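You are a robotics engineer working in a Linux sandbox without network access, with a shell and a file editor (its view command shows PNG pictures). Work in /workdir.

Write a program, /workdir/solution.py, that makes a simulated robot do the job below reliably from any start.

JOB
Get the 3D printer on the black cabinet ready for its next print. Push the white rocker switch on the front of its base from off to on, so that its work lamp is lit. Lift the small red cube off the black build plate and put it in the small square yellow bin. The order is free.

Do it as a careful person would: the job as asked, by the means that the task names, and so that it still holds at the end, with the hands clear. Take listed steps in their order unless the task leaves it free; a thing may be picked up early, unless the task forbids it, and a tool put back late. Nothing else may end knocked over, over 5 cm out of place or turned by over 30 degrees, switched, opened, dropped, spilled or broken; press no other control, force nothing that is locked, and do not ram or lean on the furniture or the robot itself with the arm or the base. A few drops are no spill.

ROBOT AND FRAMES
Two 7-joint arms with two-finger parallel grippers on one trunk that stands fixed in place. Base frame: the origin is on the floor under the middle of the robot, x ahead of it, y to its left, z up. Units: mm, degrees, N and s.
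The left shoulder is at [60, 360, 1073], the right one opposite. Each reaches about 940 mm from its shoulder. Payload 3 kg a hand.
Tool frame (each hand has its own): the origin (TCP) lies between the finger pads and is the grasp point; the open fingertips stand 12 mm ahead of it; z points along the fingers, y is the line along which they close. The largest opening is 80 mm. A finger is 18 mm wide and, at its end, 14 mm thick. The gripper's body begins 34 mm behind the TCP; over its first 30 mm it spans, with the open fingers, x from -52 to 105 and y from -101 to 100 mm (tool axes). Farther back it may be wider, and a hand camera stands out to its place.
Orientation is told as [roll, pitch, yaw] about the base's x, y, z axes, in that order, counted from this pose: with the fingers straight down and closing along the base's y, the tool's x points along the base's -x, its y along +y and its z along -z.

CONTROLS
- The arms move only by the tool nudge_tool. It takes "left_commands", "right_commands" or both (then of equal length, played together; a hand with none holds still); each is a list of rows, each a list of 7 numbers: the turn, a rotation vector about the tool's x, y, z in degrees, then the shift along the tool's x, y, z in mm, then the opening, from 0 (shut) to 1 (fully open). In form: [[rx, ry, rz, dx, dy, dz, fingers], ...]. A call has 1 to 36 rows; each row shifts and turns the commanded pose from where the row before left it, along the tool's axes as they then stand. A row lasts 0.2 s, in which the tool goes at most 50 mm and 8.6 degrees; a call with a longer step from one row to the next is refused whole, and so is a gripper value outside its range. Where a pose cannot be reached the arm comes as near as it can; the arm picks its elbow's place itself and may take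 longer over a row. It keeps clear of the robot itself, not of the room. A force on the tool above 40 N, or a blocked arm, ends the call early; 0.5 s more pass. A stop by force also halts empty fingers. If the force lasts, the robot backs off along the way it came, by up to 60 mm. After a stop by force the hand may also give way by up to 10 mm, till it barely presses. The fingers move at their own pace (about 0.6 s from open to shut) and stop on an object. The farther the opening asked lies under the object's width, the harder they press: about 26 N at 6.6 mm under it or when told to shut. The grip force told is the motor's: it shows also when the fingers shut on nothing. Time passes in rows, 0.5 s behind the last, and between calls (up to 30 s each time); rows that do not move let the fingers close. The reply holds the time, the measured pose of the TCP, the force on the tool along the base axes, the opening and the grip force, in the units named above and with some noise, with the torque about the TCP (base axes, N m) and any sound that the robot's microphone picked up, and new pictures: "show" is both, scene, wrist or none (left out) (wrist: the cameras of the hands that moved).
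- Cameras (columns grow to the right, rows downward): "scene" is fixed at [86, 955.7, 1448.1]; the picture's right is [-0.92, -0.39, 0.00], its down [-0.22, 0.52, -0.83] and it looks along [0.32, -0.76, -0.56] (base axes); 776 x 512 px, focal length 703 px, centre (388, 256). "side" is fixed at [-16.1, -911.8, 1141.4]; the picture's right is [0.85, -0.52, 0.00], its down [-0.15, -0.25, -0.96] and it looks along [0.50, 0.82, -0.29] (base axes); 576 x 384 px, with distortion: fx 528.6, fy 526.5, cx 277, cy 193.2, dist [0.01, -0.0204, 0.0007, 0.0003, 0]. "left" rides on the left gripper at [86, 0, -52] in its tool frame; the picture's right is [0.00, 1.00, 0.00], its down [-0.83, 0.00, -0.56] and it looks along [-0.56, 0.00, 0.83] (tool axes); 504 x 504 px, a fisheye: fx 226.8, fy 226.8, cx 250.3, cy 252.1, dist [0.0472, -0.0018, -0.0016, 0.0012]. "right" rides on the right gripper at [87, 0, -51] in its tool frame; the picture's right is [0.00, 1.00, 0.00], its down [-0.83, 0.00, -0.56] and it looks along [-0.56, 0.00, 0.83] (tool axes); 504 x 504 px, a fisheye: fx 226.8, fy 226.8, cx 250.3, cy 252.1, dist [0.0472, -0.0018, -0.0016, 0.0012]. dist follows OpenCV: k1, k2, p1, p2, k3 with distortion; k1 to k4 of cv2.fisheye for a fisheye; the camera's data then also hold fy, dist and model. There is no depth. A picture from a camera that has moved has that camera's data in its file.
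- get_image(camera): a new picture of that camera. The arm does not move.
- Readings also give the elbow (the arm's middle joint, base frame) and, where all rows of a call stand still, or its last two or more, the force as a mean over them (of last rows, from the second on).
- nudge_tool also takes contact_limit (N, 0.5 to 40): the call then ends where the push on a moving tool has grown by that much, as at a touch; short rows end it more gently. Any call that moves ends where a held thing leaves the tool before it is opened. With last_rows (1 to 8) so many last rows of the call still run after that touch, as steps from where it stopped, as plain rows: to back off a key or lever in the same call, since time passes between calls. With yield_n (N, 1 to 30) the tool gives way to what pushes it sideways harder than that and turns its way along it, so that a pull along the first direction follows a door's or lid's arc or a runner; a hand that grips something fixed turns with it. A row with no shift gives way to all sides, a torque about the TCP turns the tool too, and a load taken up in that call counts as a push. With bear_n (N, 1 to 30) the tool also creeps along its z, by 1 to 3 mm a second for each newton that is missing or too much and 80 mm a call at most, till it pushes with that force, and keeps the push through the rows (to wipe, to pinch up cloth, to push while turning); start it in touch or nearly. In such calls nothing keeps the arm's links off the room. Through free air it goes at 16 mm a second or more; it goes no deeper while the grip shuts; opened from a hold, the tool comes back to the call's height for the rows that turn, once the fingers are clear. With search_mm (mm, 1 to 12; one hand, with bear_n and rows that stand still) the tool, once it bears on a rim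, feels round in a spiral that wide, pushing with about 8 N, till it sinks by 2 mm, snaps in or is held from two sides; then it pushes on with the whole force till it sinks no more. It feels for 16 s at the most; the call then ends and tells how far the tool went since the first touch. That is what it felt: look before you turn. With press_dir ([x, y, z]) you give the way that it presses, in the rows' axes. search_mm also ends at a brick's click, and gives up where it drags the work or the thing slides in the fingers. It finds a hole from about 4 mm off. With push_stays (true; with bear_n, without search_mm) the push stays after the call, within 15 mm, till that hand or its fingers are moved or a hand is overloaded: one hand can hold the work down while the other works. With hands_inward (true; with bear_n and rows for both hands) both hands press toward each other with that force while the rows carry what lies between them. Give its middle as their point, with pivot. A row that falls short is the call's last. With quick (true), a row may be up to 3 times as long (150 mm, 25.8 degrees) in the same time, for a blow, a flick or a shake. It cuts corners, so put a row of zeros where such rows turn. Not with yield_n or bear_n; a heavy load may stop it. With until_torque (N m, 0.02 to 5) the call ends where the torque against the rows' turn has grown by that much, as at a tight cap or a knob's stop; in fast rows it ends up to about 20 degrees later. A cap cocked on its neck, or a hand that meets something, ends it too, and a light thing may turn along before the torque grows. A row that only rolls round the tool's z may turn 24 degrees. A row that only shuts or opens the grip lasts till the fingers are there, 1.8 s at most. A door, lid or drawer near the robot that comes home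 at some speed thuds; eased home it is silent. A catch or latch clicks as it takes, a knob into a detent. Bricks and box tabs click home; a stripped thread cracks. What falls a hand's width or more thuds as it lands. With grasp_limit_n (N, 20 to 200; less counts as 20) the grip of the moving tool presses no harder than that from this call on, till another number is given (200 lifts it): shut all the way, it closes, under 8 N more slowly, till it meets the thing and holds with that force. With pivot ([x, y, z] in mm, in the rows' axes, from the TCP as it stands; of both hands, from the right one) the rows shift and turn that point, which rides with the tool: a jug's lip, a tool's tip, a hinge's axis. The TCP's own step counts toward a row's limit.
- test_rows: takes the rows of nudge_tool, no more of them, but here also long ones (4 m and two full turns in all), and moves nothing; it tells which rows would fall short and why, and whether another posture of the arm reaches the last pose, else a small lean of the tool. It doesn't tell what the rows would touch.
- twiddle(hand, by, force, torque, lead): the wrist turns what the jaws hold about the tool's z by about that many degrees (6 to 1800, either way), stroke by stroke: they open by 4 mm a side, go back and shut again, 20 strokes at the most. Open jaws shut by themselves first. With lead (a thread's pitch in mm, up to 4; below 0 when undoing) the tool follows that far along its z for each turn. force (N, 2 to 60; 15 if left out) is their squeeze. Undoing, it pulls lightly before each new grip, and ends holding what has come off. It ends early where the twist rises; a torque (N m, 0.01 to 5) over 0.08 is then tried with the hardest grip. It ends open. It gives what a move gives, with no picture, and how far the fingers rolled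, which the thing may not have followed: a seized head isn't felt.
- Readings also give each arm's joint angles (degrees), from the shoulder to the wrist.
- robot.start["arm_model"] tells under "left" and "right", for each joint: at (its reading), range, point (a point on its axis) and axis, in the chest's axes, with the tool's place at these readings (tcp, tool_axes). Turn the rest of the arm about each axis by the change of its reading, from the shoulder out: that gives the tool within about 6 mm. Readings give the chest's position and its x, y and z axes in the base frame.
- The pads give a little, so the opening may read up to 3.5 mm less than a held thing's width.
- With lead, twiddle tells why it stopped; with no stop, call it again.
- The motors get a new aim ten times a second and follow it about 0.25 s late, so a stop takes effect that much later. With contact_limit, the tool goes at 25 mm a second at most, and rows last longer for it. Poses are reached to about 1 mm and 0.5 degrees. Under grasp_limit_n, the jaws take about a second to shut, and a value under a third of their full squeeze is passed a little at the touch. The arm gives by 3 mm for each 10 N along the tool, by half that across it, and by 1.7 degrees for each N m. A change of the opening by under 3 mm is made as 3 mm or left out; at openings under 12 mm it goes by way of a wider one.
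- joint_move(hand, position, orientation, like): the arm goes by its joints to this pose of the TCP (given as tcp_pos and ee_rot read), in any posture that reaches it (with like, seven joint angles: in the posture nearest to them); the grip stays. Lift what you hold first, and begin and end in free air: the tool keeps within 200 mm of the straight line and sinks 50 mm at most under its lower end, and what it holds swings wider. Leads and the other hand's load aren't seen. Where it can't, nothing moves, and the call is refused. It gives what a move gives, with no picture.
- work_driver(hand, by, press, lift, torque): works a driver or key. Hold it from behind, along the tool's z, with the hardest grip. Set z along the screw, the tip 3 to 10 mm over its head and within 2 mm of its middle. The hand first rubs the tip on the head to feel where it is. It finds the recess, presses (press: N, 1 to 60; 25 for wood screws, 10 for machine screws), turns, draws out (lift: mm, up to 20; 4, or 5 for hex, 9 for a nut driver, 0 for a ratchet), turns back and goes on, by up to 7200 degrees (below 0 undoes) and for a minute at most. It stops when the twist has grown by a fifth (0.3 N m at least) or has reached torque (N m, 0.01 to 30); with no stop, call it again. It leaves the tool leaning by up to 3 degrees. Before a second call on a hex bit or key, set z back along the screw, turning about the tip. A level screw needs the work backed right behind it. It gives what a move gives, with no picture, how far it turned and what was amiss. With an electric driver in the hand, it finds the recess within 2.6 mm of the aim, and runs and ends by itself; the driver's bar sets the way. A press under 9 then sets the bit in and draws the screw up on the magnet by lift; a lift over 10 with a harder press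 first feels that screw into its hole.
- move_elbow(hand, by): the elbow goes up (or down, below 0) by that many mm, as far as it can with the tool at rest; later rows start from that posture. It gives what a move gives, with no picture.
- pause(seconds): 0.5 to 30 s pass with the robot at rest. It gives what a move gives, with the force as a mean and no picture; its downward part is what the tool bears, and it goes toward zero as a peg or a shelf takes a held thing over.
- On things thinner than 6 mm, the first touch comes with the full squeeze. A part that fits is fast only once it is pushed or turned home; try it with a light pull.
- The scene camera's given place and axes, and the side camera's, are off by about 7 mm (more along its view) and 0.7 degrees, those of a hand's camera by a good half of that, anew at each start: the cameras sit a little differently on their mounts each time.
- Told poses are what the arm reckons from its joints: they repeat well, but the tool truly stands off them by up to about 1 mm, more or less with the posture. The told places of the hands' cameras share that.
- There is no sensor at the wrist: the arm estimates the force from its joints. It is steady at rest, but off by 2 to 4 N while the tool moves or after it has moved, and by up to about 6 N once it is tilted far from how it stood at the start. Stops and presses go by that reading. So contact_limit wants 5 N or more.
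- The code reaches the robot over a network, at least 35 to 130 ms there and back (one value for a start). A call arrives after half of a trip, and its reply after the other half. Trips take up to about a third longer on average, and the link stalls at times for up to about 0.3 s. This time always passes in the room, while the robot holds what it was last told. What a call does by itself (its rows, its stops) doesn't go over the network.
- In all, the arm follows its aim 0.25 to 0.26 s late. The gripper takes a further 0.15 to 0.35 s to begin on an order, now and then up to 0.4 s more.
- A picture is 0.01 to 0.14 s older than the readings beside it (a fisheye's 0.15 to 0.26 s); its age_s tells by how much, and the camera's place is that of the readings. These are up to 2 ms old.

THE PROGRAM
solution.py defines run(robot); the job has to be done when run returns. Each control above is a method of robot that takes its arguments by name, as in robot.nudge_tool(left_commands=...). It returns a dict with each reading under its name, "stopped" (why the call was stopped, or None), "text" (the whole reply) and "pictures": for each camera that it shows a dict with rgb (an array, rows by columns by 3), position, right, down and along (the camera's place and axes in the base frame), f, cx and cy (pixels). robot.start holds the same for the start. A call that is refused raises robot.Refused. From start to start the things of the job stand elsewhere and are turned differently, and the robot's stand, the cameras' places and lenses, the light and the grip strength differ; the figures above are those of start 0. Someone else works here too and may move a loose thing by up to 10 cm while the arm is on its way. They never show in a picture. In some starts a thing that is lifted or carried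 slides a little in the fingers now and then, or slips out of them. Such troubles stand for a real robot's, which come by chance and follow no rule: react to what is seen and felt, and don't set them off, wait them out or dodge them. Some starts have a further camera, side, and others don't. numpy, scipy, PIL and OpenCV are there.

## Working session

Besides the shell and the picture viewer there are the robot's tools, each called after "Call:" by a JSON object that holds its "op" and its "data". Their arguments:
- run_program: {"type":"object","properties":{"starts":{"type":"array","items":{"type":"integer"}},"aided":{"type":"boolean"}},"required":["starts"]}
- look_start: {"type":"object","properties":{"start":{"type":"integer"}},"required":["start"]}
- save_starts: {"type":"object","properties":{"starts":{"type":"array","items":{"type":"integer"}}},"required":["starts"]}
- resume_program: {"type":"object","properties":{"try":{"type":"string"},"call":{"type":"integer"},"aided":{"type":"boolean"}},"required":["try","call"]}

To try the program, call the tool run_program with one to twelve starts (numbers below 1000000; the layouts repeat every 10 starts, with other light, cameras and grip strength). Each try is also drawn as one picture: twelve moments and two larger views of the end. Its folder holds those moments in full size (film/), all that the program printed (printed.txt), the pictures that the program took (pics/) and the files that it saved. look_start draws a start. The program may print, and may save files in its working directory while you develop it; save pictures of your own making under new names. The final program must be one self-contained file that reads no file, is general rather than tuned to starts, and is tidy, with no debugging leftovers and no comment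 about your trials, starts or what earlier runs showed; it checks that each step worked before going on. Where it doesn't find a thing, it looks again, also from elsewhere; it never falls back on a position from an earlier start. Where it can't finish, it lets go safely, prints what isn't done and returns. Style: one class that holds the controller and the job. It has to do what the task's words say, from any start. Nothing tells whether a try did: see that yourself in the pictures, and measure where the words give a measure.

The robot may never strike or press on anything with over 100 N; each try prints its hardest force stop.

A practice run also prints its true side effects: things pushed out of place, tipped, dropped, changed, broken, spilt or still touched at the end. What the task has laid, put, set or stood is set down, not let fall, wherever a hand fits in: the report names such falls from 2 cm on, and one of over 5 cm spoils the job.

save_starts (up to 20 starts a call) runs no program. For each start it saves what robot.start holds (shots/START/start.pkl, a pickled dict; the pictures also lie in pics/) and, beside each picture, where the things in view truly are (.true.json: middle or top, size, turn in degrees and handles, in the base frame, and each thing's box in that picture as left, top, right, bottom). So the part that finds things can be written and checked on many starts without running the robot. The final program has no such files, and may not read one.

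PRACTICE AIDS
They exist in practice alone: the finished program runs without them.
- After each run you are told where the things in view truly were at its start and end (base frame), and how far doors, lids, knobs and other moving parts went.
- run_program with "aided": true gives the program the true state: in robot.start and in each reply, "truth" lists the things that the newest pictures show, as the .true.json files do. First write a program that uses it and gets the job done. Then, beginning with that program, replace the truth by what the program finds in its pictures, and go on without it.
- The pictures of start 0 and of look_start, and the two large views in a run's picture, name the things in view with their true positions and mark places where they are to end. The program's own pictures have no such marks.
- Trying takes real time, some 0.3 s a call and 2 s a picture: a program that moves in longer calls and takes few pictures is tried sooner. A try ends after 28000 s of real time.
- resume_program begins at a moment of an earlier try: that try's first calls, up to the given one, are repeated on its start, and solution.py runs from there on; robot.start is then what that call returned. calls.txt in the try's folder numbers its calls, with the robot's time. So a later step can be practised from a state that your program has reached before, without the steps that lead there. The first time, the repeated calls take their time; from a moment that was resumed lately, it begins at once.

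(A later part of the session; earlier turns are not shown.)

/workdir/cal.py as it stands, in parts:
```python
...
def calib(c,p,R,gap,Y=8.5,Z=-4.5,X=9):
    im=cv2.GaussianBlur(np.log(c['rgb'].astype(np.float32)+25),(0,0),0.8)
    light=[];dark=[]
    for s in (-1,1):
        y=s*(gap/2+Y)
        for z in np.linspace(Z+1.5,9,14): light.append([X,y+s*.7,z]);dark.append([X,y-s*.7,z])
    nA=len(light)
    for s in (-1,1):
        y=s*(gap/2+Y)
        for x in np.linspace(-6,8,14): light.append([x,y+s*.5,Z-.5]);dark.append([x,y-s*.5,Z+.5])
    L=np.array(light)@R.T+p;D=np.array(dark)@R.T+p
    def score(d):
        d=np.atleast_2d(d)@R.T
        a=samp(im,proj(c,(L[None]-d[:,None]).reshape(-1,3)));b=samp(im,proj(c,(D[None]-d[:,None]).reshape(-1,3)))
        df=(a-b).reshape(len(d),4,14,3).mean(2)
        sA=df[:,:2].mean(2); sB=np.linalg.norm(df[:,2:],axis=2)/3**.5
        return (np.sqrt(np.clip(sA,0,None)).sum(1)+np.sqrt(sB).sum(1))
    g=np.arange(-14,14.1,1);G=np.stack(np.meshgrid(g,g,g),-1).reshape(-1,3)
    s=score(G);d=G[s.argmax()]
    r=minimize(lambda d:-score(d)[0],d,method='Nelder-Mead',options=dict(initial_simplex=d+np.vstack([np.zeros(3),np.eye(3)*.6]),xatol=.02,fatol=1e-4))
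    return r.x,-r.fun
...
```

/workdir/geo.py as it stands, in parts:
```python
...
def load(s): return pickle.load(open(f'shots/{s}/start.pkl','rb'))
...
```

View /workdir/v/a.png

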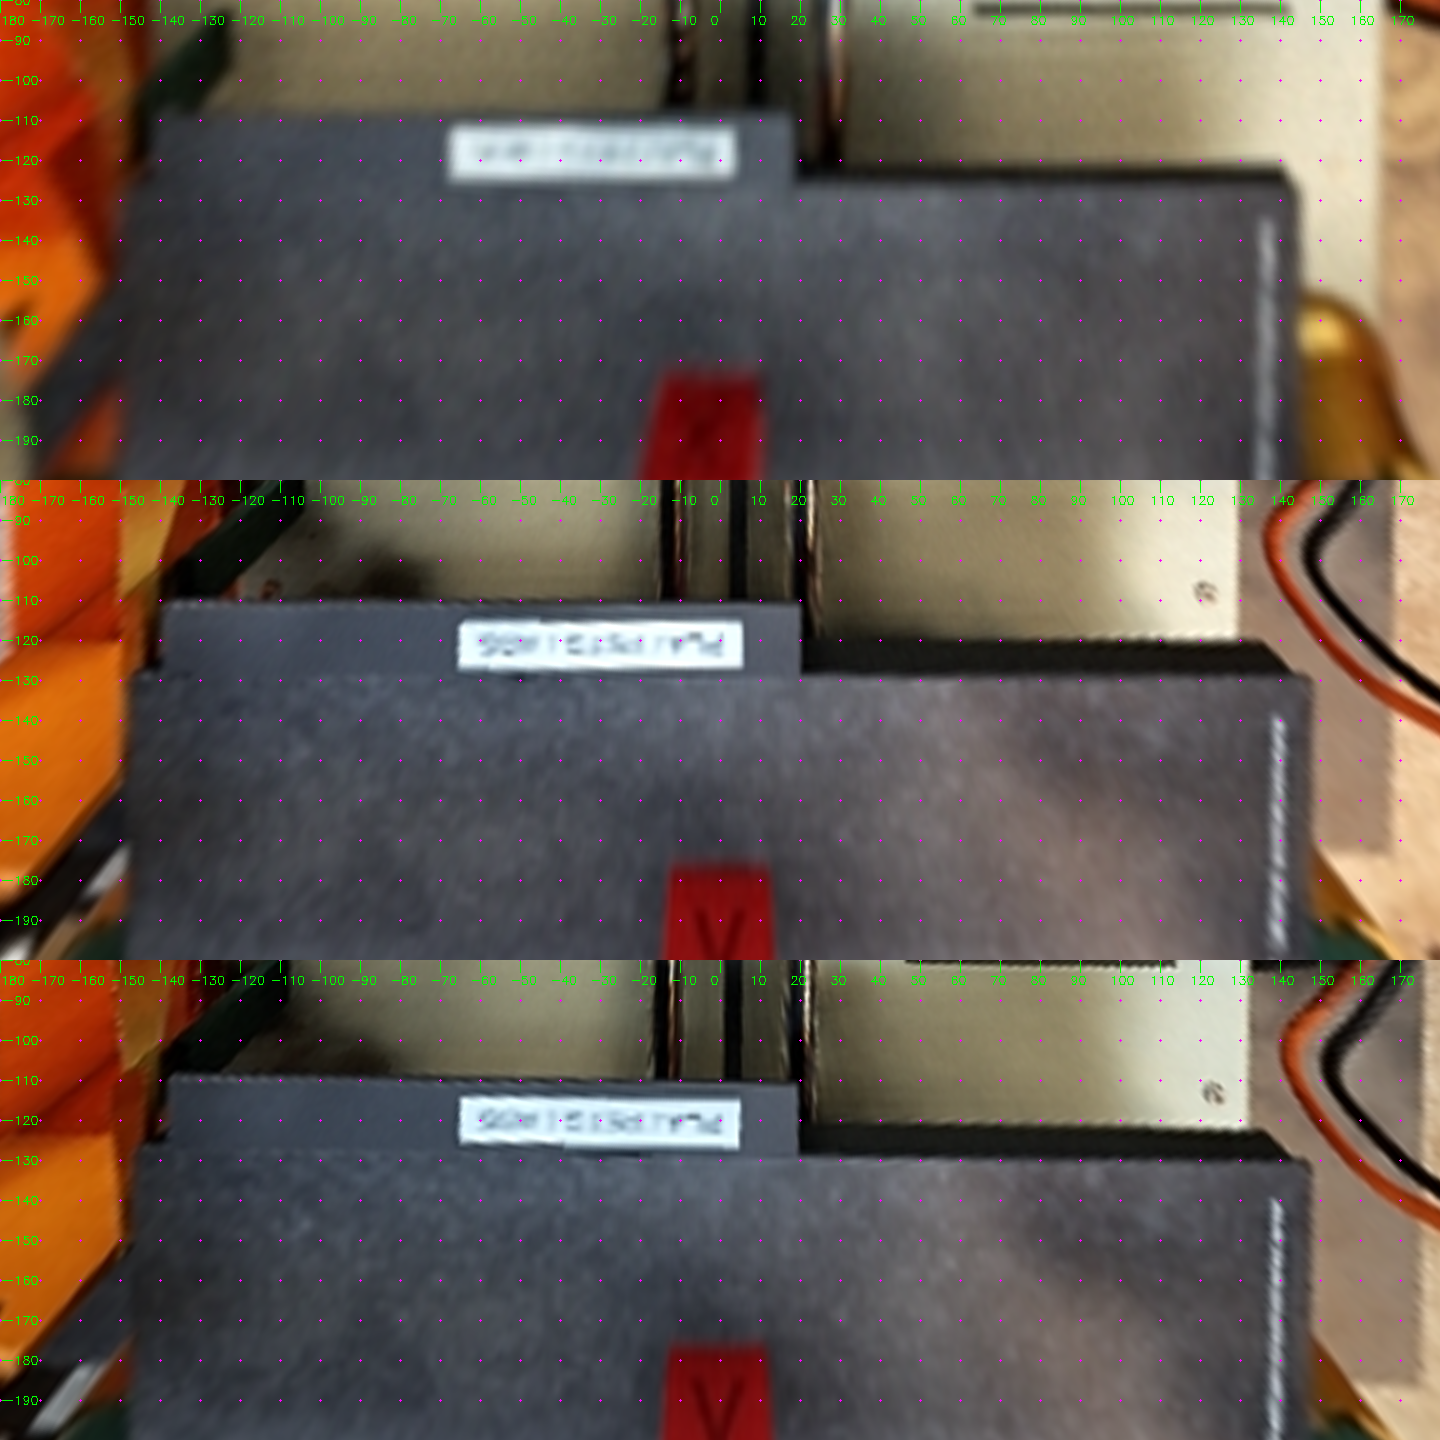

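Create /workdir/job.py:
```python
"""Get the 3D printer ready: switch its work lamp on and put the red cube into the yellow bin.

The hand cameras find the printer, and all further work is done in the printer's own frame:
origin on the cabinet top, x into the printer, y to its left, z up; mm and degrees.
A pose is a pair (position, rotation matrix); a box is (x0, x1, y0, y1, z0, z1).
"""
import itertools

import cv2
import numpy as np
from scipy.spatial.transform import Rotation

DOWN = np.diag([-1.0, 1.0, -1.0])
UP = np.array([0.0, 0.0, 1.0])
INWARD = np.array([1.0, 0.0, 0.0])
FULL_GAP = 80.0
CORNERS = np.array(list(itertools.product((-0.5, 0.5), repeat=3)))
EDGES = np.array([(i, j) for i in range(8) for j in range(i) if i ^ j in (1, 2, 4)])

# The loose things: size, range of hue and least saturation.
CUBE = {"name": "cube", "size": np.array([25.0, 25.0, 25.0]), "hue": (-28, 13), "saturation": 0.27}
BIN = {"name": "bin", "size": np.array([84.0, 84.0, 40.0]), "hue": (38, 68), "saturation": 0.33}
BIN_WALL = 3.0

# The printer's shape.
PIVOT = np.array([0.0, -130.0, 48.0])
ROCKER_OFF, ROCKER_ON = -12.0, 12.0
CABINET = (-135, 470, -330, 410, -50, 0)
BASE = (12, 450, -190, 197, 0, 80)
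RAILS = (-45, 450, -24, 32, 80, 97)
PLATE = (128, 426, -149, 149, 122, 134.4)
BED_TRAVEL = 240
BED_PARTS = [PLATE, (110, 128, -140, 20, 131, 134.4), (190, 370, -60, 68, 110, 122)]
ROD_RADIUS = 6.0
RODS = [(183.5, 183.5, -200, 230, z, z) for z in (191.5, 226.5)]
FIXED_PARTS = [
    CABINET, BASE, RAILS,
    (-52, -38, -34, 44, 45, 112),       # front bracket of the rails
    (-92, -52, -10, 18, 58, 86),        # belt knob
    (27, 42, -33, 44, 80, 99),          # middle bracket of the rails
    (-14, 12, -152, -102, 28, 58),      # ledge with the lamp switch
    (-20, 200, -290, -190, 0, 110),     # control panel and purge bin
    (60, 88, 197, 212, 30, 62),         # power switch
    (95, 215, 197, 375, 0, 40),         # coil of cable
    (130, 215, 225, 300, 0, 150),       # leads up to the gantry
    (125, 260, 190, 285, 130, 260),     # left end of the gantry
    (99, 200, -200, -120, 150, 500),    # print head and feed tube
    (142, 172, -135, 285, 243, 400),    # print head cable
    (184, 450, -200, 260, 186, 700),    # gantry and portal
    (-330, 450, -700, -310, 0, 185),    # desk beside the cabinet
]

# The printer's look: flat patches and their colours.
BEIGE, SHADED, DARK, GREEN = (205, 200, 180), (165, 150, 120), (50, 46, 46), (50, 90, 75)
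WHITE, SLATE = (225, 225, 225), (70, 70, 80)
PRINTER_LOOK = [
    ((16, 100, -180, -45, 80, 80), BEIGE), ((16, 56, 55, 185, 80, 80), BEIGE),
    ((45, 110, 174, 193, 80, 80), BEIGE), ((45, 110, 45, 63, 80, 80), BEIGE),
    ((64, 126, 72, 165, 80, 80), (140, 135, 120)),
    ((12, 12, -95, -50, 10, 74), SHADED), ((12, 12, 60, 175, 10, 74), SHADED),
    ((-90, 6, -95, -55, 0, 0), DARK), ((-90, 6, 65, 180, 0, 0), DARK),
    ((-110, -30, -190, -100, 0, 0), DARK),
    ((-8, 8, -150, -141, 45, 45), GREEN), ((-8, 8, -119, -106, 45, 45), GREEN),
    ((-8, 8, -135, -125, 55, 55), WHITE),
    ((-48, -42, -28, 36, 110, 110), GREEN), ((31, 38, -28, 36, 98, 98), GREEN),
    ((-88, -80, -5, 13, 84, 84), (190, 140, 50)),
    ((0, 3, -224, -208, 50, 53), (220, 70, 70)), ((18, 21, -224, -208, 66, 69), (70, 200, 110)),
    ((0, 3, -262, -246, 50, 53), WHITE),
]
LABEL_LOOK = [
    ((115, 125, -63, 3, 134.4, 134.4), WHITE), ((112, 126, -110, -69, 134.4, 134.4), SLATE),
    ((112, 126, 9, 17, 134.4, 134.4), SLATE), ((128, 140, -63, 3, 134.4, 134.4), SLATE),
    ((111, 112.5, -63, 3, 134.4, 134.4), SLATE),
]

# The hand behind the fingers, in tool axes: slices (z, x0, x1, half width) of each part.
HAND_PARTS = [
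    [(-34, -19, 19, 100), (-80, -32, 32, 102), (-105, -32, 32, 102)],
    [(-45, -52, -29, 21), (-87, -52, -29, 21)],
    [(-33.2, 89, 90, 22), (-48.4, 67, 100, 22), (-55.6, 60, 105, 22), (-100, 20, 70, 22)],
    [(-105, -50, 50, 50), (-170, -60, 60, 60), (-200, -90, 90, 90), (-290, -90, 90, 90)],
]
FINGER = [(12, 9, 14), (-6, 9, 15), (-22, 10.5, 26.5), (-34, 10.5, 26.5)]  # z, half width, thickness
CAMERA = np.array([86.0, 0.0, -52.0])

# Grasps, the best first: the hand's lean, and how far the TCP is behind and above the cube's middle.
GRASPS = [(20, 0, 7), (0, 0, 8), (35, 3, 7), (45, 5, 7), (53, 7, 7), (53, 9, 7.5), (53, 11, 8),
          (52, 13, 8), (20, 0, 12), (0, 0, 12)]
GRASP_GAP = 48.0
# Places from which to look for a thing: TCP, lean and heading of the hand.
LOOKOUTS = [((10, 40, 335), 25, 0), ((80, 40, 225), 53, 0), ((-20, 270, 300), 0, 0),
            ((-10, 40, 280), -15, 0), ((10, -60, 300), 10, 0), ((90, 330, 330), 10, -60)]


class PrinterJob:
    """The controller and the job. A step that goes wrong raises RuntimeError and is tried anew."""

    def __init__(self, robot):
        self.robot = robot
        self.state = dict(robot.start)
        self.origin, self.axes = np.zeros(3), np.eye(3)
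        self.gap = {"left": FULL_GAP, "right": FULL_GAP}
        self.mount_error = {"left": np.zeros(3), "right": np.zeros(3)}
        self.bed = self.bed_home = 0.0   # how far the bed is drawn out
        self.seen = {}                   # name -> (x, y, z, yaw) where a loose thing was last seen
        self.held = None                 # corners of the held cube, in tool axes
        self.random = np.random.default_rng(0)

    # ---------------------------------------------------------------- geometry

    @staticmethod
    def about(axis, degrees):
        """Rotation matrices about one axis, for one angle or for many."""
        return Rotation.from_rotvec(np.multiply.outer(degrees, np.eye(3)["xyz".index(axis)]),
                                    degrees=True).as_matrix()

    def aim(self, lean, heading=0.0):
        """The tool's rotation with the fingers leaning from straight down toward a heading."""
        return self.about("z", heading) @ self.about("y", -lean) @ DOWN

    def placed(self, points, spots):
        """The points carried to each spot (x, y, z, yaw): spots by points by 3."""
        spots = np.atleast_2d(spots)
        return points @ self.about("z", spots[:, 3]).transpose(0, 2, 1) + spots[:, None, :3]

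    @staticmethod
    def between(way, step, turn):
        """Poses along a way of poses, at most step mm and turn degrees apart."""
        poses = [way[0]]
        for (p, r), (q, s) in zip(way, way[1:]):
            spin = Rotation.from_matrix(r.T @ s).as_rotvec(degrees=True)
            count = int(np.ceil(max(np.linalg.norm(q - p) / step, np.linalg.norm(spin) / turn, 1)))
            for part in np.arange(1, count + 1) / count:
                poses.append((p + (q - p) * part,
                              r @ Rotation.from_rotvec(spin * part, degrees=True).as_matrix()))
        return poses

    def search(self, score, centre, span, count=2000):
        """The best-scoring parameters within centre +- span, and their score."""
        centre, span = np.asarray(centre, float), np.asarray(span, float)
        trials = centre + span * self.random.uniform(-1, 1, (count, len(span)))
        for spread in 0.2 * 0.68 ** np.arange(13):
            scores = np.concatenate([score(trials[i:i + 1000]) for i in range(0, len(trials), 1000)])
            best = trials[np.argsort(-scores)[:30]]
            noise = self.random.normal(size=(20 * len(best), len(span)))
            trials = np.vstack([best, np.repeat(best, 20, axis=0) + spread * span * noise])
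            trials = np.clip(trials, centre - span, centre + span)
        return best[0], scores.max()

    # --------------------------------------------------------------- clearance

    @staticmethod
    def skin(slices, spacing):
        """Points on the surface of a part given by slices (z, x0, x1, y0, y1)."""
        points = []
        for a, b in zip(np.array(slices, float), np.array(slices[1:], float)):
            for z, x0, x1, y0, y1 in np.linspace(a, b, int(np.abs(b - a).max() / spacing) + 2):
                xs = np.linspace(x0, x1, int((x1 - x0) / spacing) + 2)
                ys = np.linspace(y0, y1, int((y1 - y0) / spacing / 2) + 2)
                points += [(x, y, z) for x in xs for y in ys
                           if z == slices[0][0] or x in (x0, x1) or y in (y0, y1)]
        return np.array(points)

    def hand_points(self, gap, spacing):
        """Points on the hand's surface, in tool axes."""
        parts = [self.skin([(z, x0, x1, -half, half) for z, x0, x1, half in part],
                           spacing if part[0][0] > -100 else 20) for part in HAND_PARTS]
        finger = self.skin([(z, -half, half, gap / 2, gap / 2 + thick) for z, half, thick in FINGER],
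                           spacing)
        return np.vstack(parts + [finger, finger * (1, -1, 1)])

    @staticmethod
    def box_distance(points, boxes):
        """Distance of each point from the nearest box; negative inside one."""
        nearest = np.full(points.shape[:-1], np.inf)
        for box in np.reshape(boxes, (-1, 3, 2)):
            out = np.maximum(box[:, 0] - points, points - box[:, 1])
            nearest = np.minimum(nearest, np.linalg.norm(np.maximum(out, 0), axis=-1)
                                 + np.minimum(out.max(axis=-1), 0))
        return nearest

    def bed_parts(self, bed):
        """The bed's boxes when it is drawn out so far; the plate comes first."""
        return np.array(BED_PARTS) - (bed, bed, 0, 0, 0, 0)

    def room(self, points, bed=None):
        """Distance of each point from the printer, its surroundings and the bin."""
        boxes = np.vstack([FIXED_PARTS, self.bed_parts(self.bed if bed is None else bed)])
        room = np.minimum(self.box_distance(points, boxes), self.box_distance(points, RODS) - ROD_RADIUS)
        if "bin" in self.seen:
            half, _, top = BIN["size"] / 2
            inner = half - BIN_WALL
            walls = [(-half, half, inner, half, -top, top), (inner, half, -half, half, -top, top)]
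            local = (points - self.seen["bin"][:3]) @ self.about("z", self.seen["bin"][3])
            local[..., :2] = np.abs(local[..., :2])
            room = np.minimum(room, self.box_distance(local, walls))
        return room

    def clearance(self, poses, points, bed=None):
        """The least room that tool points have at any of the poses."""
        return self.room(np.array([p + points @ r.T for p, r in poses]), bed).min()

    # ------------------------------------------------------------------ motion

    def pose(self, hand):
        turn = Rotation.from_euler("xyz", self.state[hand + "_ee_rot"], degrees=True).as_matrix() @ DOWN
        return (self.state[hand + "_tcp_pos"] - self.origin) @ self.axes, self.axes.T @ turn

    def rows(self, hand, way, step, turn):
        poses = self.between([self.pose(hand), *way], step, turn)
        return [[*Rotation.from_matrix(r.T @ s).as_rotvec(degrees=True).tolist(),
                 *((q - p) @ r).tolist(), self.gap[hand] / FULL_GAP]
                for (p, r), (q, s) in zip(poses, poses[1:])]

    def play(self, hand, rows, **options):
        """Run rows and come to rest; tell why the arm was stopped, if it was."""
        rows = rows + [[0, 0, 0, 0, 0, 0, self.gap[hand] / FULL_GAP]]
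        for first in range(0, len(rows), 36):
            reply = self.robot.nudge_tool(**{hand + "_commands": rows[first:first + 36]}, **options)
            self.state.update(reply)
            if reply["stopped"]:
                return reply["stopped"]
        return None

    def move(self, hand, way, step=25.0):
        """Go along a way through free air."""
        stopped = self.play(hand, self.rows(hand, way, step, 6.0))
        if stopped:
            raise RuntimeError(f"the {hand} hand was {stopped}")
        if np.linalg.norm(self.pose(hand)[0] - way[-1][0]) > 8:
            raise RuntimeError(f"the {hand} hand fell short of its goal")

    def feel(self, hand, goal, step, limit):
        """Go straight toward a pose until a touch; tell whether there was one."""
        return self.play(hand, self.rows(hand, [goal], step, 3.0), contact_limit=limit) is not None

    def set_gap(self, hand, gap):
        self.gap[hand] = gap
        self.play(hand, [[0, 0, 0, 0, 0, 0, gap / FULL_GAP]] * 2)

    def holding(self):
        """Whether the left fingers are shut on something as wide as the cube."""
        if self.gap["left"] > 0 or not 18 < self.state["left_finger_gap"] < 38:
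            self.held = None
        return self.held is not None

    def in_reach(self, hand, way):
        reply = self.robot.test_rows(**{hand + "_commands": self.rows(hand, way, 80.0, 20.0)})
        return "fall short" not in reply["text"]

    def route(self, hand, goal, then=()):
        """The most direct clear way to a pose from which the arm can go on to others, or None."""
        start = self.pose(hand)
        points = self.hand_points(max(self.gap[hand], self.state[hand + "_finger_gap"]), 10)
        if hand == "left" and self.holding():
            points = np.vstack([points, self.held])
        ways = [[goal]]
        for lift, back in itertools.product((0, 30, 70, 130, 200), (0, 40, 100)):
            height = max(start[0][2], goal[0][2]) + lift
            ways.append([(np.array([p[0] - back, p[1], height]), r) for p, r in (start, goal)] + [goal])
        ways.sort(key=lambda way: len(self.between([start, *way], 10, 3)))
        ends = [(p, self.clearance([(p, r)], points)) for p, r in (start, goal)]
        for way in ways:
            if all(self.clearance([(p, r)], points)
                   > min(14, *(room - 2 + 0.15 * np.linalg.norm(p - q) for q, room in ends))
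                   for p, r in self.between([start, *way], 15, 5)):
                if self.in_reach(hand, [*way, *then]):
                    return way
        return None

    def travel(self, hand, goal, then=()):
        """Go to a pose by a clear way; tell whether there was one."""
        way = self.route(hand, goal, then)
        if way:
            self.move(hand, way, 18.0 if hand == "left" and self.holding() else 30.0)
        return way is not None

    # ------------------------------------------------------------------ vision

    def look(self, hand):
        """A new picture of a hand's camera, with the camera's place in the working frame."""
        view = dict(self.robot.get_image(camera=hand)["pictures"][hand])
        axes = np.array([view["right"], view["down"], view["along"]])
        view["position"] = (view["position"] + self.mount_error[hand] @ axes - self.origin) @ self.axes
        view["axes"] = axes @ self.axes
        view["tone"] = cv2.GaussianBlur(np.log(view["rgb"].astype(np.float32) + 25), (0, 0), 0.7)
        return view

    @staticmethod
    def lens(view, angle):
        """The fisheye's image radius, in focal lengths, at an angle off its axis."""
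        return angle * np.polyval([*view["dist"][::-1], 1], angle ** 2)

    def project(self, view, points):
        local = (points - view["position"]) @ view["axes"].T
        radius = np.maximum(np.hypot(local[..., 0], local[..., 1]), 1e-9)
        scale = self.lens(view, np.arctan2(radius, local[..., 2])) / radius
        return local[..., :2] * scale[..., None] * (view["f"], view["fy"]) + (view["cx"], view["cy"])

    def rays(self, view, pixels):
        flat = (pixels - (view["cx"], view["cy"])) / (view["f"], view["fy"])
        radius = np.maximum(np.linalg.norm(flat, axis=1), 1e-9)
        table = np.linspace(0, 1.6, 400)
        angle = np.interp(radius, self.lens(view, table), table)
        return np.column_stack([flat * (np.sin(angle) / radius)[:, None], np.cos(angle)]) @ view["axes"]

    @staticmethod
    def tones(view, pixels):
        return cv2.remap(view["tone"], pixels.astype(np.float32), None, cv2.INTER_LINEAR)

    def likeness(self, view, points, colours):
        """Correlation of a model's colours with the picture, for each placing of its points."""
        pixels = self.project(view, points)
        off_centre = np.linalg.norm(pixels - (view["cx"], view["cy"]), axis=-1) / view["f"]
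        shown = ((off_centre < 1.15) & (pixels[..., 1] > 0)
                 & (pixels[..., 1] < view["cy"] + 0.23 * view["fy"]))[..., None]
        seen = self.tones(view, pixels)
        mean = (seen * shown).sum(1, keepdims=True) / np.maximum(shown.sum(1, keepdims=True), 1)
        seen = (seen - mean) * shown
        model = np.log(colours + 25.0)
        model -= model.mean(0)
        return (seen * model).sum((1, 2)) / np.sqrt((seen ** 2).sum((1, 2)) * (model ** 2).sum() + 1)

    @staticmethod
    def patch_points(patches):
        """Points spread over coloured patches, and their colours."""
        points, colours = [], []
        for box, colour in patches:
            low, high = np.reshape(box, (3, 2)).T
            counts = np.minimum((high - low) // 8 + 1 + (high > low), 4).astype(int)
            grid = list(itertools.product(*map(np.linspace, low, high, counts)))
            points += grid
            colours += [colour] * len(grid)
        return np.array(points), np.array(colours)

    def calibrate(self, hand):
        """Find where the camera sits, by the edges between the open fingers and their dark pads."""
        self.mount_error[hand] = np.zeros(3)
        view, (position, turn) = self.look(hand), self.pose(hand)
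        y = self.state[hand + "_finger_gap"] / 2 + 8.5
        side = np.linspace((9, y, -3), (9, y, 9), 10)
        back = np.linspace((-6, y, -4.5), (8, y, -4.5), 10)
        light = np.vstack([side + (0, 0.7, 0), back + (0, 0.5, -0.5)])
        dark = np.vstack([side - (0, 0.7, 0), back - (0, 0.5, -0.5)])
        light, dark = (position + np.vstack([p, p * (1, -1, 1)]) @ turn.T for p in (light, dark))

        def contrast(errors):
            shifts = (errors @ view["axes"])[:, None]
            step = (self.tones(view, self.project(view, light - shifts))
                    - self.tones(view, self.project(view, dark - shifts)))
            step = step.reshape(len(errors), 4, -1, 3).mean(2)
            return (np.sqrt(np.maximum(step[:, ::2].mean(2), 0)).sum(1)
                    + np.sqrt(np.abs(step[:, 1::2]).mean(2)).sum(1))

        self.mount_error[hand], score = self.search(contrast, np.zeros(3), (12, 12, 20), 20000)
        return score > 2.6

    def find_printer(self):
        """Survey the room with both hands and take the printer's frame as the working frame."""
        points, colours = self.patch_points(PRINTER_LOOK + LABEL_LOOK)
        for x, y, z, lean in ((490, 200, 980, 15), (450, 260, 1060, 25), (430, 180, 1000, 0)):
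            for hand, side in (("right", -1), ("left", 1)):
                self.move(hand, [(np.array([x, side * y, z], float), self.aim(lean))])
            if not all([self.calibrate(hand) for hand in self.gap]):
                continue
            views = [self.look(hand) for hand in self.gap]

            def score(spots):
                model = self.placed(points, spots)
                return np.mean([self.likeness(view, model, colours) for view in views], axis=0)

            rough, _ = self.search(score, (600, 0, 600, 0), (200, 300, 120, 35), 20000)
            spot, likeness = self.search(score, rough, (25, 25, 25, 6))
            if likeness > 0.7:
                self.origin, self.axes = spot[:3], self.about("z", spot[3])
                return
        raise RuntimeError("the printer was not found")

    def fit_rocker(self, views, span):
        """Fit the rocker's face with its O and I: its slope, and its offset from PIVOT."""
        x, y = (grid.ravel() for grid in np.meshgrid(np.arange(-9, 9.5, 0.75), np.arange(-9, 9.1, 0.75)))
        x, y = (values[(np.abs(y) < 6) | (x < 0)] for values in (x, y))
        ring = np.hypot(x + 4.3, y) - 2.6
        bar = np.hypot(np.maximum(np.abs(x - 5.1) - 2.5, 0), y)
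        ink = np.exp(-ring ** 2) + np.exp(-bar ** 2)
        grey = 220 * (1 - 0.65 * ink) / (1 + np.exp(2 * (np.abs(y) - 7.4)))
        colours = np.repeat(grey[:, None], 3, axis=1)
        marks = np.abs(y) < 5
        fits = []
        for slope in (ROCKER_OFF, ROCKER_ON):
            face = PIVOT + np.column_stack([x, y, np.full_like(x, 7)]) @ self.about("y", slope).T

            def score(offsets):
                model = face + offsets[:, None]
                return np.mean([self.likeness(view, model[:, part], colours[part])
                                for view in views for part in (marks, slice(None))], axis=0)

            fits.append((*self.search(score, np.zeros(3), (span,) * 3, 300 * span)[::-1], slope))
        likeness, offset, slope = max(fits, key=lambda fit: fit[0])
        if likeness < 0.7:
            raise RuntimeError("the lamp switch was not recognised")
        return slope, offset

    def outlines(self, view, thing):
        """The blobs of a thing's colour: the rays of each one's outline, and its area in pixels."""
        rgb = cv2.resize(view["rgb"], None, fx=2, fy=2, interpolation=cv2.INTER_CUBIC)
        hue, saturation, value = cv2.split(cv2.cvtColor(rgb.astype(np.float32) / 255, cv2.COLOR_RGB2HSV))
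        hue = (hue + 180) % 360 - 180
        coloured = (hue > thing["hue"][0]) & (hue < thing["hue"][1]) & (saturation > thing["saturation"])
        chroma = saturation * value * coloured
        mask = (chroma > 0.1) & (chroma > 0.35 * cv2.dilate(chroma, np.ones((9, 9))))
        mask = cv2.morphologyEx(mask.astype(np.uint8), cv2.MORPH_OPEN, np.ones((3, 3)))
        blobs = []
        for contour in cv2.findContours(mask, cv2.RETR_EXTERNAL, cv2.CHAIN_APPROX_NONE)[0]:
            area = cv2.contourArea(contour) / 4
            if area > 30:
                picked = contour[np.linspace(0, len(contour) - 1, 60).astype(int), 0]
                blobs.append((self.rays(view, picked / 2 - 0.25), area))
        return blobs

    def misfit(self, view, rays, thing, spots):
        """How far, in pixels, an outline lies from the thing's own outline at each spot."""
        corners = self.placed(CORNERS * thing["size"], spots) - view["position"]
        planes = np.cross(corners[:, EDGES[:, 0]], corners[:, EDGES[:, 1]])
        planes *= -np.sign(planes @ corners.mean(1)[:, :, None]) / np.linalg.norm(planes, axis=2)[..., None]
        bounding = (planes @ corners.transpose(0, 2, 1)).max(2) < 1e-3
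        outside = np.where(bounding[..., None], planes @ rays.T, -1).max(1) * view["f"]
        return np.expm1(np.log1p(np.abs(outside)).mean(1))

    def coverage(self, view, area, thing, spot):
        """A blob's area as a share of what the thing would cover at a spot."""
        corners = self.project(view, self.placed(CORNERS * thing["size"], spot)[0])
        return area / cv2.contourArea(cv2.convexHull(corners.astype(np.float32)))

    def blob_at(self, view, thing, spot, within):
        """The largest blob of the thing's colour that is seen within so many mm of a spot, or None."""
        near = []
        for rays, area in self.outlines(view, thing):
            middle = rays.mean(0) / np.linalg.norm(rays.mean(0))
            if np.linalg.norm(np.cross(middle, spot[:3] - view["position"])) < within:
                near.append((rays, area))
        return max(near, key=lambda blob: blob[1], default=None)

    def still_there(self, view, thing, spot, within):
        """Whether a picture shows the thing within so many mm of a spot."""
        blob = self.blob_at(view, thing, spot, 40)
        if blob is None or self.coverage(view, blob[1], thing, spot) < 0.4:
            return False
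        pixel = np.linalg.norm(spot[:3] - view["position"]) / view["f"]
        return self.misfit(view, blob[0], thing, spot)[0] * pixel < within / 2

    def supports(self, thing):
        """The boxes on which a thing may stand."""
        if thing is BIN:
            return [CABINET]
        return [self.bed_parts(self.bed)[0], RAILS, BASE, CABINET]

    def candidates(self, view, thing):
        """Spots at which one picture may show the thing, the likeliest first."""
        found = []
        for (rays, area), support in itertools.product(self.outlines(view, thing), self.supports(thing)):
            middle, height = rays.mean(0), support[5] + thing["size"][2] / 2
            reach = (height - view["position"][2]) / middle[2]
            spot = np.append(view["position"] + middle * reach, 0)
            if (reach > 0 and self.box_distance(spot[:3], support) < thing["size"][2]
                    and 0.45 < self.coverage(view, area, thing, spot) < 2.2):
                spot, fit = self.search(lambda spots: -self.misfit(view, rays, thing, spots),
                                        spot, (25, 15, 1, 50), 600)
                if fit > -2.5 and self.room(spot[:3]) > 0:
                    found.append((-fit, spot))
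        return [spot for _, spot in sorted(found, key=lambda item: item[0])]

    def view_of(self, target, asides):
        """Bring the left camera to where it has a free sight of a target, and look."""
        points = self.hand_points(FULL_GAP, 10)
        for distance, slant, aside in itertools.product((190, 240, 300), (20, 0, 40, 55, 65, 74, 81), asides):
            turn = self.aim(np.clip(slant - 18, -10, 53))
            eye = target + self.about("y", -slant) @ (0, aside, distance)
            pose = (eye - turn @ CAMERA, turn)
            if (self.room(np.linspace(eye, target + 12 * UP, 60)[:-4]).min() > 8
                    and self.clearance([pose], points) > 12 and self.travel("left", pose)):
                return self.look("left")
        return None

    def measure(self, thing, guess):
        """The thing's spot from two close views around a guess, or None if it isn't there."""
        sightings = []
        for asides in ((60, 85, 35), (-20, 0, -45)):
            view = self.view_of(guess[:3], asides)
            blob = view and self.blob_at(view, thing, guess, 40)
            if not blob:
                return None
            sightings.append((view, *blob))
        spot, fit = self.search(
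            lambda spots: -np.mean([self.misfit(view, rays, thing, spots) for view, rays, _ in sightings], 0),
            guess, (35, 25, 15, 50), 5000)
        if fit < -1.5 or not all(0.6 < self.coverage(view, area, thing, spot) < 1.5
                                 for view, _, area in sightings):
            return None
        for support in self.supports(thing):
            if abs(self.box_distance(spot[:3], support) - thing["size"][2] / 2) < 3:
                spot[2] = support[5] + thing["size"][2] / 2
        return spot

    def find(self, thing):
        """Look for a loose thing, first from here and then from one lookout after another."""
        for lookout in [None] + LOOKOUTS:
            if lookout and not self.travel("left", (np.array(lookout[0], float), self.aim(*lookout[1:]))):
                continue
            for guess in self.candidates(self.look("left"), thing)[:2]:
                spot = self.measure(thing, guess)
                if spot is not None:
                    self.seen[thing["name"]] = spot
                    return spot
        raise RuntimeError(f"the {thing['name']} was not found")

    def measure_bed(self):
        """Measure how far the bed is drawn out, by the label on the plate's tab."""
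        points, colours = self.patch_points(LABEL_LOOK)
        for y, z in ((20, 290), (60, 340)):
            if self.travel("left", (np.array([min(90 - self.bed, 60), y, z]), self.aim(15))):
                view = self.look("left")
                shift, likeness = self.search(
                    lambda shifts: self.likeness(view, points + shifts[:, None], colours),
                    (-self.bed, 0, 0), (150, 8, 0), 4000)
                if likeness > 0.7:
                    self.bed = -shift[0]
                    return
        raise RuntimeError("the build plate was not found")

    # ------------------------------------------------------------- lamp switch

    def rocker_views(self, offsets):
        views = []
        for offset in offsets:
            self.move("right", [(PIVOT + offset, self.aim(-8))])
            views.append(self.look("right"))
        return views

    def switch_lamp_on(self):
        """Press the rocker's raised far end until it is seen to lie the other way."""
        turn = self.aim(-8)
        above, close, aside = (-10, 0, 110), (-5, 0, 58), (-5, 55, 85)
        self.set_gap("right", 0.0)
        if not self.travel("right", (PIVOT + above, turn)):
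            raise RuntimeError("there is no clear way to the lamp switch")
        _, offset = self.fit_rocker([self.look("right")], 20)
        self.origin = self.origin + self.axes @ (offset * (1, 1, 0.5))
        slope, offset = self.fit_rocker(self.rocker_views((aside, close)), 10)
        self.origin = self.origin + self.axes @ offset
        for x, limit in ((-3.5, 14), (-3.5, 24), (-5, 30), (-2, 30)):
            if slope == ROCKER_ON:
                break
            self.move("right", [(PIVOT + (x - 1.5, 0, 40), turn)], 10)
            self.move("right", [(PIVOT + (x - 1, 0, 27), turn)], 4)
            self.feel("right", (PIVOT + (x + 0.5, 0, 12), turn), 1.5, limit)
            self.move("right", [(PIVOT + (x - 1.5, 0, 40), turn)], 8)
            slope, _ = self.fit_rocker(self.rocker_views((close,)), 3)
        return slope == ROCKER_ON

    # -------------------------------------------------------------------- bed

    def slide_bed(self, goal):
        """Slide the bed along its rails with the shut fingertips pressed on the plate."""
        turn = self.aim(35)
        for _ in range(4):
            self.measure_bed()
            if abs(self.bed - goal) < 5:
                return
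            cube = self.seen["cube"]
            y = next(y for y in (50, 100, 0) if abs(cube[1] - y) > 45)
            touch = np.array([PLATE[0] + 20 - self.bed, y, PLATE[5] + 15])
            self.set_gap("left", 0.0)
            if not self.travel("left", (touch + 12 * UP, turn), [(touch + (self.bed - goal, 0, 0), turn)]):
                raise RuntimeError("there is no clear way to the build plate")
            if self.feel("left", (touch - 6 * UP, turn), 2.0, 6):
                start = self.pose("left")[0]
                rows = self.rows("left", [(start + (self.bed - goal) * INWARD, turn)], 8.0, 3.0)
                self.play("left", [[0] * 7] * 4 + rows, bear_n=22, press_dir=(-UP @ turn).tolist())
                self.bed -= self.pose("left")[0][0] - start[0]
            self.move("left", [(self.pose("left")[0] + (-15, 0, 30), turn)], 8)
        raise RuntimeError("the bed does not slide as it should")

    # -------------------------------------------------------------------- cube

    def grasps(self, cube, bed):
        """Clear grasps of the cube, the best first: each the TCP's pose."""
        points = self.hand_points(GRASP_GAP, 4)
        square = (cube[3] + 45) % 90 - 45
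        headings = [square, square - np.clip(square, -12, 12), square - 90, square + 90]
        for heading, (lean, behind, above) in itertools.product(headings, GRASPS):
            turn = self.aim(lean, heading)
            position = cube[:3] + self.about("z", heading) @ (-behind, 0, above)
            if abs(heading) < 110 and all(
                    self.clearance([(position - back * turn[:, 2], turn)], points, bed) > room
                    for back, room in ((0, 2.5), (15, 2.5), (30, 4), (45, 6))):
                yield position, turn

    def pick(self, cube):
        """Take the cube; where the hand doesn't fit in, draw the bed out instead."""
        self.set_gap("left", GRASP_GAP)
        for position, turn in itertools.islice(self.grasps(cube, self.bed), 6):
            standoff = (position - 45 * turn[:, 2], turn)
            if self.travel("left", standoff, [(position, turn)]):
                break
        else:
            return self.bring_out(cube)
        if not self.still_there(self.look("left"), CUBE, cube, 4):
            raise RuntimeError("the cube is no longer where it was")
        if self.feel("left", (position, turn), 4.0, 8):
            self.move("left", [(self.pose("left")[0] - 1.5 * turn[:, 2], turn)])
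        if np.linalg.norm(self.pose("left")[0] - position) < 7:
            self.set_gap("left", 0.0)
            self.held = (self.placed(CORNERS * CUBE["size"], cube)[0] - self.pose("left")[0]) @ turn
        if not self.holding():
            self.set_gap("left", GRASP_GAP)
        self.move("left", [(standoff[0] - 15 * turn[:, 2], turn)], 6)
        return None

    def bring_out(self, cube):
        """Slide the bed to where the cube can be grasped with room to spare."""
        rides = self.box_distance(cube[:3], self.bed_parts(self.bed)[0]) < CUBE["size"][2] * 0.7
        beds = np.arange(self.bed + 25, BED_TRAVEL, 20) if rides else [self.bed_home]
        for bed in beds:
            if any(self.grasps(cube + (rides * (self.bed - bed), 0, 0, 0), bed)) and abs(bed - self.bed) > 5:
                return self.slide_bed(min(bed + 40, BED_TRAVEL) if rides else bed)
        raise RuntimeError("the hand does not fit in beside the cube")

    def settings(self, spot):
        """Clear poses that stand the held cube on a spot, the best first."""
        points = self.hand_points(self.state["left_finger_gap"] + 8, 5)
        found = []
        for lean, heading in itertools.product((0, 10, 20, 28, 35), range(-100, 50, 10)):
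            turn = self.aim(lean, heading)
            corners = self.held @ turn.T
            position = spot - (*corners.mean(0)[:2], corners[:, 2].min())
            room = min(self.clearance([(position + lift * UP, turn)], points) for lift in (0, 30, 70))
            drop = corners[:, 2].mean() - corners[:, 2].min() - CUBE["size"][2] / 2
            if room > 2:
                found.append((min(room, 10) - drop - abs(heading + 40) / 30, position, turn))
        return [(position, turn) for _, position, turn in sorted(found, key=lambda item: -item[0])]

    def lower(self, position, turn):
        """Lower the held cube until it rests, which should be at about this pose."""
        for limit in (6, 9):
            self.feel("left", (position - 12 * UP, turn), 3.0, limit)
            if self.pose("left")[0][2] < position[2] + 8:
                return True
        return False

    def let_go(self):
        position, turn = self.pose("left")
        self.set_gap("left", self.state["left_finger_gap"] + 9)
        self.move("left", [(position + 70 * UP, turn)], 8)

    def place(self):
        """Stand the held cube on the bin's floor, watching that the bin stays where it is."""
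        spot = self.seen["bin"]
        for position, turn in self.settings(np.array([spot[0], spot[1], BIN_WALL]))[:8]:
            if self.travel("left", (position + 55 * UP, turn), [(position, turn)]):
                break
        else:
            raise RuntimeError("the hand does not fit in over the bin")
        if self.still_there(self.look("left"), BIN, spot, 7):
            if (self.lower(position, turn) and self.holding()
                    and self.still_there(self.look("left"), BIN, spot, 12)):
                return self.let_go()
            self.move("left", [(position + 55 * UP, turn)], 8)
        self.find(BIN)
        return None

    def in_bin(self, cube):
        inside = (cube[:3] - self.seen["bin"][:3]) @ self.about("z", self.seen["bin"][3])
        return bool(np.all(np.abs(inside) < BIN["size"] / 2 - (8, 8, 0)))

    def move_cube(self):
        """One round of looking, picking and placing; tell whether the cube was seen in the bin."""
        if not self.holding():
            self.set_gap("left", FULL_GAP)
            self.find(BIN)
            cube = self.find(CUBE)
            if self.in_bin(cube):
                return True
            self.pick(cube)
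        if self.holding():
            self.place()
        return False

    def put_down(self):
        """Stand a cube that is still held on the printer's base."""
        if self.holding():
            for position, turn in self.settings(np.array([40.0, 120.0, BASE[5]])):
                if self.travel("left", (position + 30 * UP, turn)) and self.lower(position, turn):
                    self.let_go()
                    break
        return not self.holding()

    def restore_bed(self):
        if self.bed > self.bed_home + 7:
            self.slide_bed(self.bed_home + 2)
        return True

    # --------------------------------------------------------------------- job

    def withdraw(self, hand):
        side = 1 if hand == "left" else -1
        rest = (np.array([400.0, side * 330.0, 1000.0]) - self.origin) @ self.axes
        return self.travel(hand, (rest, self.axes.T @ DOWN))

    def attempt(self, step, times, *arguments):
        """Repeat a step until it tells of success."""
        for _ in range(times):
            try:
                if step(*arguments):
                    return True
            except (RuntimeError, self.robot.Refused) as trouble:
                print(f"{step.__name__}: {trouble}")
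        return False

    def run(self):
        try:
            self.find_printer()
        except (RuntimeError, self.robot.Refused) as trouble:
            print(f"Not done: the lamp is not switched on and the cube is not in the bin ({trouble}).")
            return
        done = {"the lamp is not switched on": self.attempt(self.switch_lamp_on, 3)}
        self.attempt(self.withdraw, 2, "right")
        done["the cube is not in the bin"] = self.attempt(self.move_cube, 12)
        done["the cube is still held"] = self.attempt(self.put_down, 2)
        done["the bed is not slid back"] = self.attempt(self.restore_bed, 2)
        done["the hands are not clear"] = all([self.attempt(self.withdraw, 2, hand) for hand in self.gap])
        missing = [text for text, success in done.items() if not success]
        print("Not done: " + "; ".join(missing) + "." if missing else "Done.")


def run(robot):
    PrinterJob(robot).run()
```

```text
New file created successfully at /workdir/job.py
```

```bash
cd /workdir; cat > off.py <<'E'
import importlib, time, pickle, numpy as np, cv2, sys
import job
from job import *
from geo import load
class Fake:
    def __init__(s,st): s.start=st; s.next=None
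    def get_image(s,camera): return {'pictures':{camera:s.next[camera] if camera in s.next else s.next}}
def CY(s): return eval(open(f'runs/006_start{s}/log.txt').read().split('\n')[2])[1][1]
def mk(s):
    st=load(s); r=Fake(st); J=PrinterJob(r); r.next=st['pictures']
    ok=[J.calibrate(h) for h in ('left','right')]
    def V(k,run='006'):
        r.next=pickle.load(open(f'runs/{run}_start{s}/p_{k}.pkl','rb'))
        return J.look('right' if k[0] in 'ar' or k=='sr' else 'left')
    return J,V,ok
E
cat > t7.py <<'E'
from off import *
np.set_printoptions(precision=1,suppress=True)
for s in range(2,10):
    t=time.time();J,V,ok=mk(s);t1=time.time()
    points,colours=J.patch_points(PRINTER_LOOK+LABEL_LOOK);views=[V('sl'),V('sr')]
    def score(spots):
        model=J.placed(points,spots);return np.mean([J.likeness(v,model,colours) for v in views],axis=0)
    rough,l0=J.search(score,(600,0,600,0),(200,300,120,35),20000);spot,l=J.search(score,rough,(25,25,25,6));t2=time.time()
    tr=np.array([576,CY(s),600,0]);J.origin=spot[:3];J.axes=J.about('z',spot[3])
    sl0,o0=J.fit_rocker([V('a0')],20);J.origin=J.origin+J.axes@(o0*(1,1,.5))
    sl,o=J.fit_rocker([V('a1'),V('a2')],10);J.origin=J.origin+J.axes@o;t3=time.time()
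    sl2,o2=J.fit_rocker([V('a3')],3)
    print(s,ok,len(points),rough-tr,round(l0,2),spot-tr,round(l,2),'|',sl0,o0,sl,J.origin+J.axes@PIVOT-tr[:3]-PIVOT,sl2,o2,np.array([t1-t,t2-t1,t3-t2]))
E
python t7.py
```

```text
Traceback (most recent call last):
  File "/workdir/t7.py", line 5, in <module>
    points,colours=J.patch_points(PRINTER_LOOK+LABEL_LOOK);views=[V('sl'),V('sr')]
                                                                          ~^^^^^^
  File "/workdir/off.py", line 14, in V
    return J.look('right' if k[0] in 'ar' or k=='sr' else 'left')
           ~~~~~~^^^^^^^^^^^^^^^^^^^^^^^^^^^^^^^^^^^^^^^^^^^^^^^^
  File "/workdir/job.py", line 282, in look
    view = dict(self.robot.get_image(camera=hand)["pictures"][hand])
TypeError: cannot convert dictionary update sequence element #0 to a sequence
```

```bash
cd /workdir; sed -i "s/s.next\[camera\] if camera in s.next else s.next/s.next if 'rgb' in s.next else s.next[camera]/" off.py; python t7.py; nproc
```

```text
2 [np.True_, np.True_] 325 [-1.2  0.3  1.4 -1.4] 0.72 [-1.4  0.2  1.4 -1.4] 0.72 | -12.0 [  9.7   0.1 -11.8] -12.0 [ 4.3 -0.4 -8.9] 12.0 [ 2.8  0.6 -0. ] [0.4 3.6 9.6]
2Traceback (most recent call last):
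  File "/workdir/t7.py", line 12, in <module>
    sl2,o2=J.fit_rocker([V('a3')],3)
           ~~~~~~~~~~~~^^^^^^^^^^^^^
  File "/workdir/job.py", line 401, in fit_rocker
    raise RuntimeError("the lamp switch was not recognised")
RuntimeError: the lamp switch was not recognised
```

```bash
cd /workdir; cat > t8.py <<'E'
from off import *
from scipy.optimize import minimize
np.set_printoptions(precision=2,suppress=True,linewidth=200)
data=[]
for s in range(2,10):
    J,V,ok=mk(s);J.origin=np.array([576,CY(s),600.])
    for k,sl in (('a1',-12),('a2',-12),('a3',12)): data.append((V(k),sl,k))
x,y=(g.ravel() for g in np.meshgrid(np.arange(-9,9.5,.5),np.arange(-9,9.1,.5)))
m=(np.abs(y)<6)|(x<0);x=x[m];y=y[m]
def pat(p):
    ring=np.hypot(x-p[0],y)-p[1];bar=np.hypot(np.maximum(np.abs(x-p[2])-p[3],0),y)
    ink=np.exp(-(ring/p[4])**2)+np.exp(-(bar/p[4])**2)
    return np.repeat((20+200*(1-p[7]*ink)/(1+np.exp(np.clip(p[5]*(np.abs(y)-p[6]),-30,30))))[:,None],3,1)
marks=np.abs(y)<5
def sc(v,sl,o,col):
    face=PIVOT+np.column_stack([x,y,np.full_like(x,7)])@J.about('y',sl).T+o
    return np.mean([J.likeness(v,face[None,part],col[part])[0] for part in (marks,slice(None))])
p=np.array([-4.3,2.6,5.1,2.5,1,2,7.2,.6]);O=np.zeros((len(data),2))
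for it in range(3):
    col=pat(p)
    for i,(v,sl,k) in enumerate(data):
        O[i]=minimize(lambda o:-sc(v,sl,[*o,0],col),O[i],method='Nelder-Mead',options=dict(initial_simplex=O[i]+np.array([[0,0],[.5,0],[0,.5]]),xatol=.02)).x
    r=minimize(lambda p:-np.mean([sc(v,sl,[*o,0],pat(p)) for (v,sl,k),o in zip(data,O)]),p,method='Powell',options=dict(maxiter=2,xtol=.01));p=r.x;print(p,r.fun)
print(O.reshape(8,6));print(O.reshape(8,6).mean(0))
print(np.array([sc(v,sl,[*o,0],pat(p)) for (v,sl,k),o in zip(data,O)]).reshape(8,3))
E
python t8.py
```

```text
[nan nan nan nan nan nan nan nan] nan
[nan nan nan nan nan nan nan nan] nan
[nan nan nan nan nan nan nan nan] nan
[[-0.47 -0.13 -2.09 -0.81 -0.13 -0.12]
 [ 0.66  0.31  0.97  0.71 -2.82  0.05]
 [-0.82  0.27 -0.52  0.48 -0.64  0.59]
 [ 0.64 -0.35 -0.09 -0.16 -3.5   0.  ]
 [ 0.34 -0.81  0.4   0.37  0.27 -0.99]
 [-0.56 -0.43 -0.29  0.16 -0.24 -0.59]
 [-0.36 -0.43 -0.55 -0.47 -0.78 -0.26]
 [ 1.43  0.49  0.59 -0.08 -0.21 -0.35]]
[ 0.11 -0.13 -0.19  0.03 -1.01 -0.21]
[[nan nan nan]
 [nan nan nan]
 [nan nan nan]
 [nan nan nan]
 [nan nan nan]
 [nan nan nan]
 [nan nan nan]
 [nan nan nan]]/workdir/job.py:320: RuntimeWarning: invalid value encountered in log
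  model = np.log(colours + 25.0)
```

```bash
cd /workdir; python - <<'E'
s=open('t8.py').read()
s=s.replace("O[i]=minimize(","G=np.array([(a,b) for a in np.arange(-2.5,2.6,.5) for b in np.arange(-1.5,1.6,.5)]);O[i]=G[np.argmax([sc(v,sl,[*g,0],col) for g in G])]\n        O[i]=minimize(")
s=s.replace("method='Powell',options=dict(maxiter=2,xtol=.01))","method='L-BFGS-B',bounds=[(-6,-3),(2,4),(4,7),(1,4),(.3,2),(1,6),(6,8),(.2,.9)],options=dict(eps=.01))").replace("range(3):","range(2):")
open('t8.py','w').write(s)
E
python t8.py; nproc
```

```text
[-4.27  2.39  5.36  2.14  0.97  3.22  6.89  0.34] -0.8002805369109692
[-4.17  2.37  5.39  2.12  0.97  3.23  6.89  0.34] -0.8055229534643097
[[-0.51 -0.1  -2.17 -0.79 -0.13 -0.12]
 [ 0.61  0.31  0.91  0.71 -3.23 -0.06]
 [-0.85  0.28 -0.61  0.48 -1.04  0.58]
 [ 0.6  -0.37 -0.46 -0.26 -3.5  -0.18]
 [ 0.2  -0.81  0.41  0.37  0.18 -1.  ]
 [-0.57 -0.42 -0.51  0.16 -0.64 -0.67]
 [-0.42 -0.43 -0.55 -0.48 -0.78 -0.26]
 [ 1.43  0.49  0.56 -0.07 -0.59 -0.39]]
[ 0.06 -0.13 -0.3   0.01 -1.22 -0.26]
[[0.93 0.86 0.75]
 [0.94 0.78 0.5 ]
 [0.94 0.85 0.68]
 [0.94 0.77 0.49]
 [0.97 0.87 0.76]
 [0.95 0.82 0.51]
 [0.92 0.9  0.85]
 [0.93 0.82 0.6 ]]
2
```

```bash
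cd /workdir; sed -i "s/(('a1',-12),('a2',-12),('a3',12))/(('a1',-12),)/; s/reshape(8,6)/reshape(8,2)/g; s/reshape(8,3)/reshape(8)/" t8.py; python t8.py
```

```text
[-4.3   2.36  5.52  2.45  1.08  2.54  6.86  0.39] -0.9446969180151561
[-4.27  2.36  5.53  2.45  1.08  2.54  6.86  0.39] -0.9451045367094433
[[-0.49 -0.13]
 [ 0.66  0.31]
 [-0.83  0.28]
 [ 0.61 -0.37]
 [ 0.22 -0.82]
 [-0.58 -0.44]
 [-0.43 -0.42]
 [ 1.43  0.49]]
[ 0.07 -0.14]
[0.93 0.95 0.95 0.94 0.97 0.95 0.93 0.94]
```

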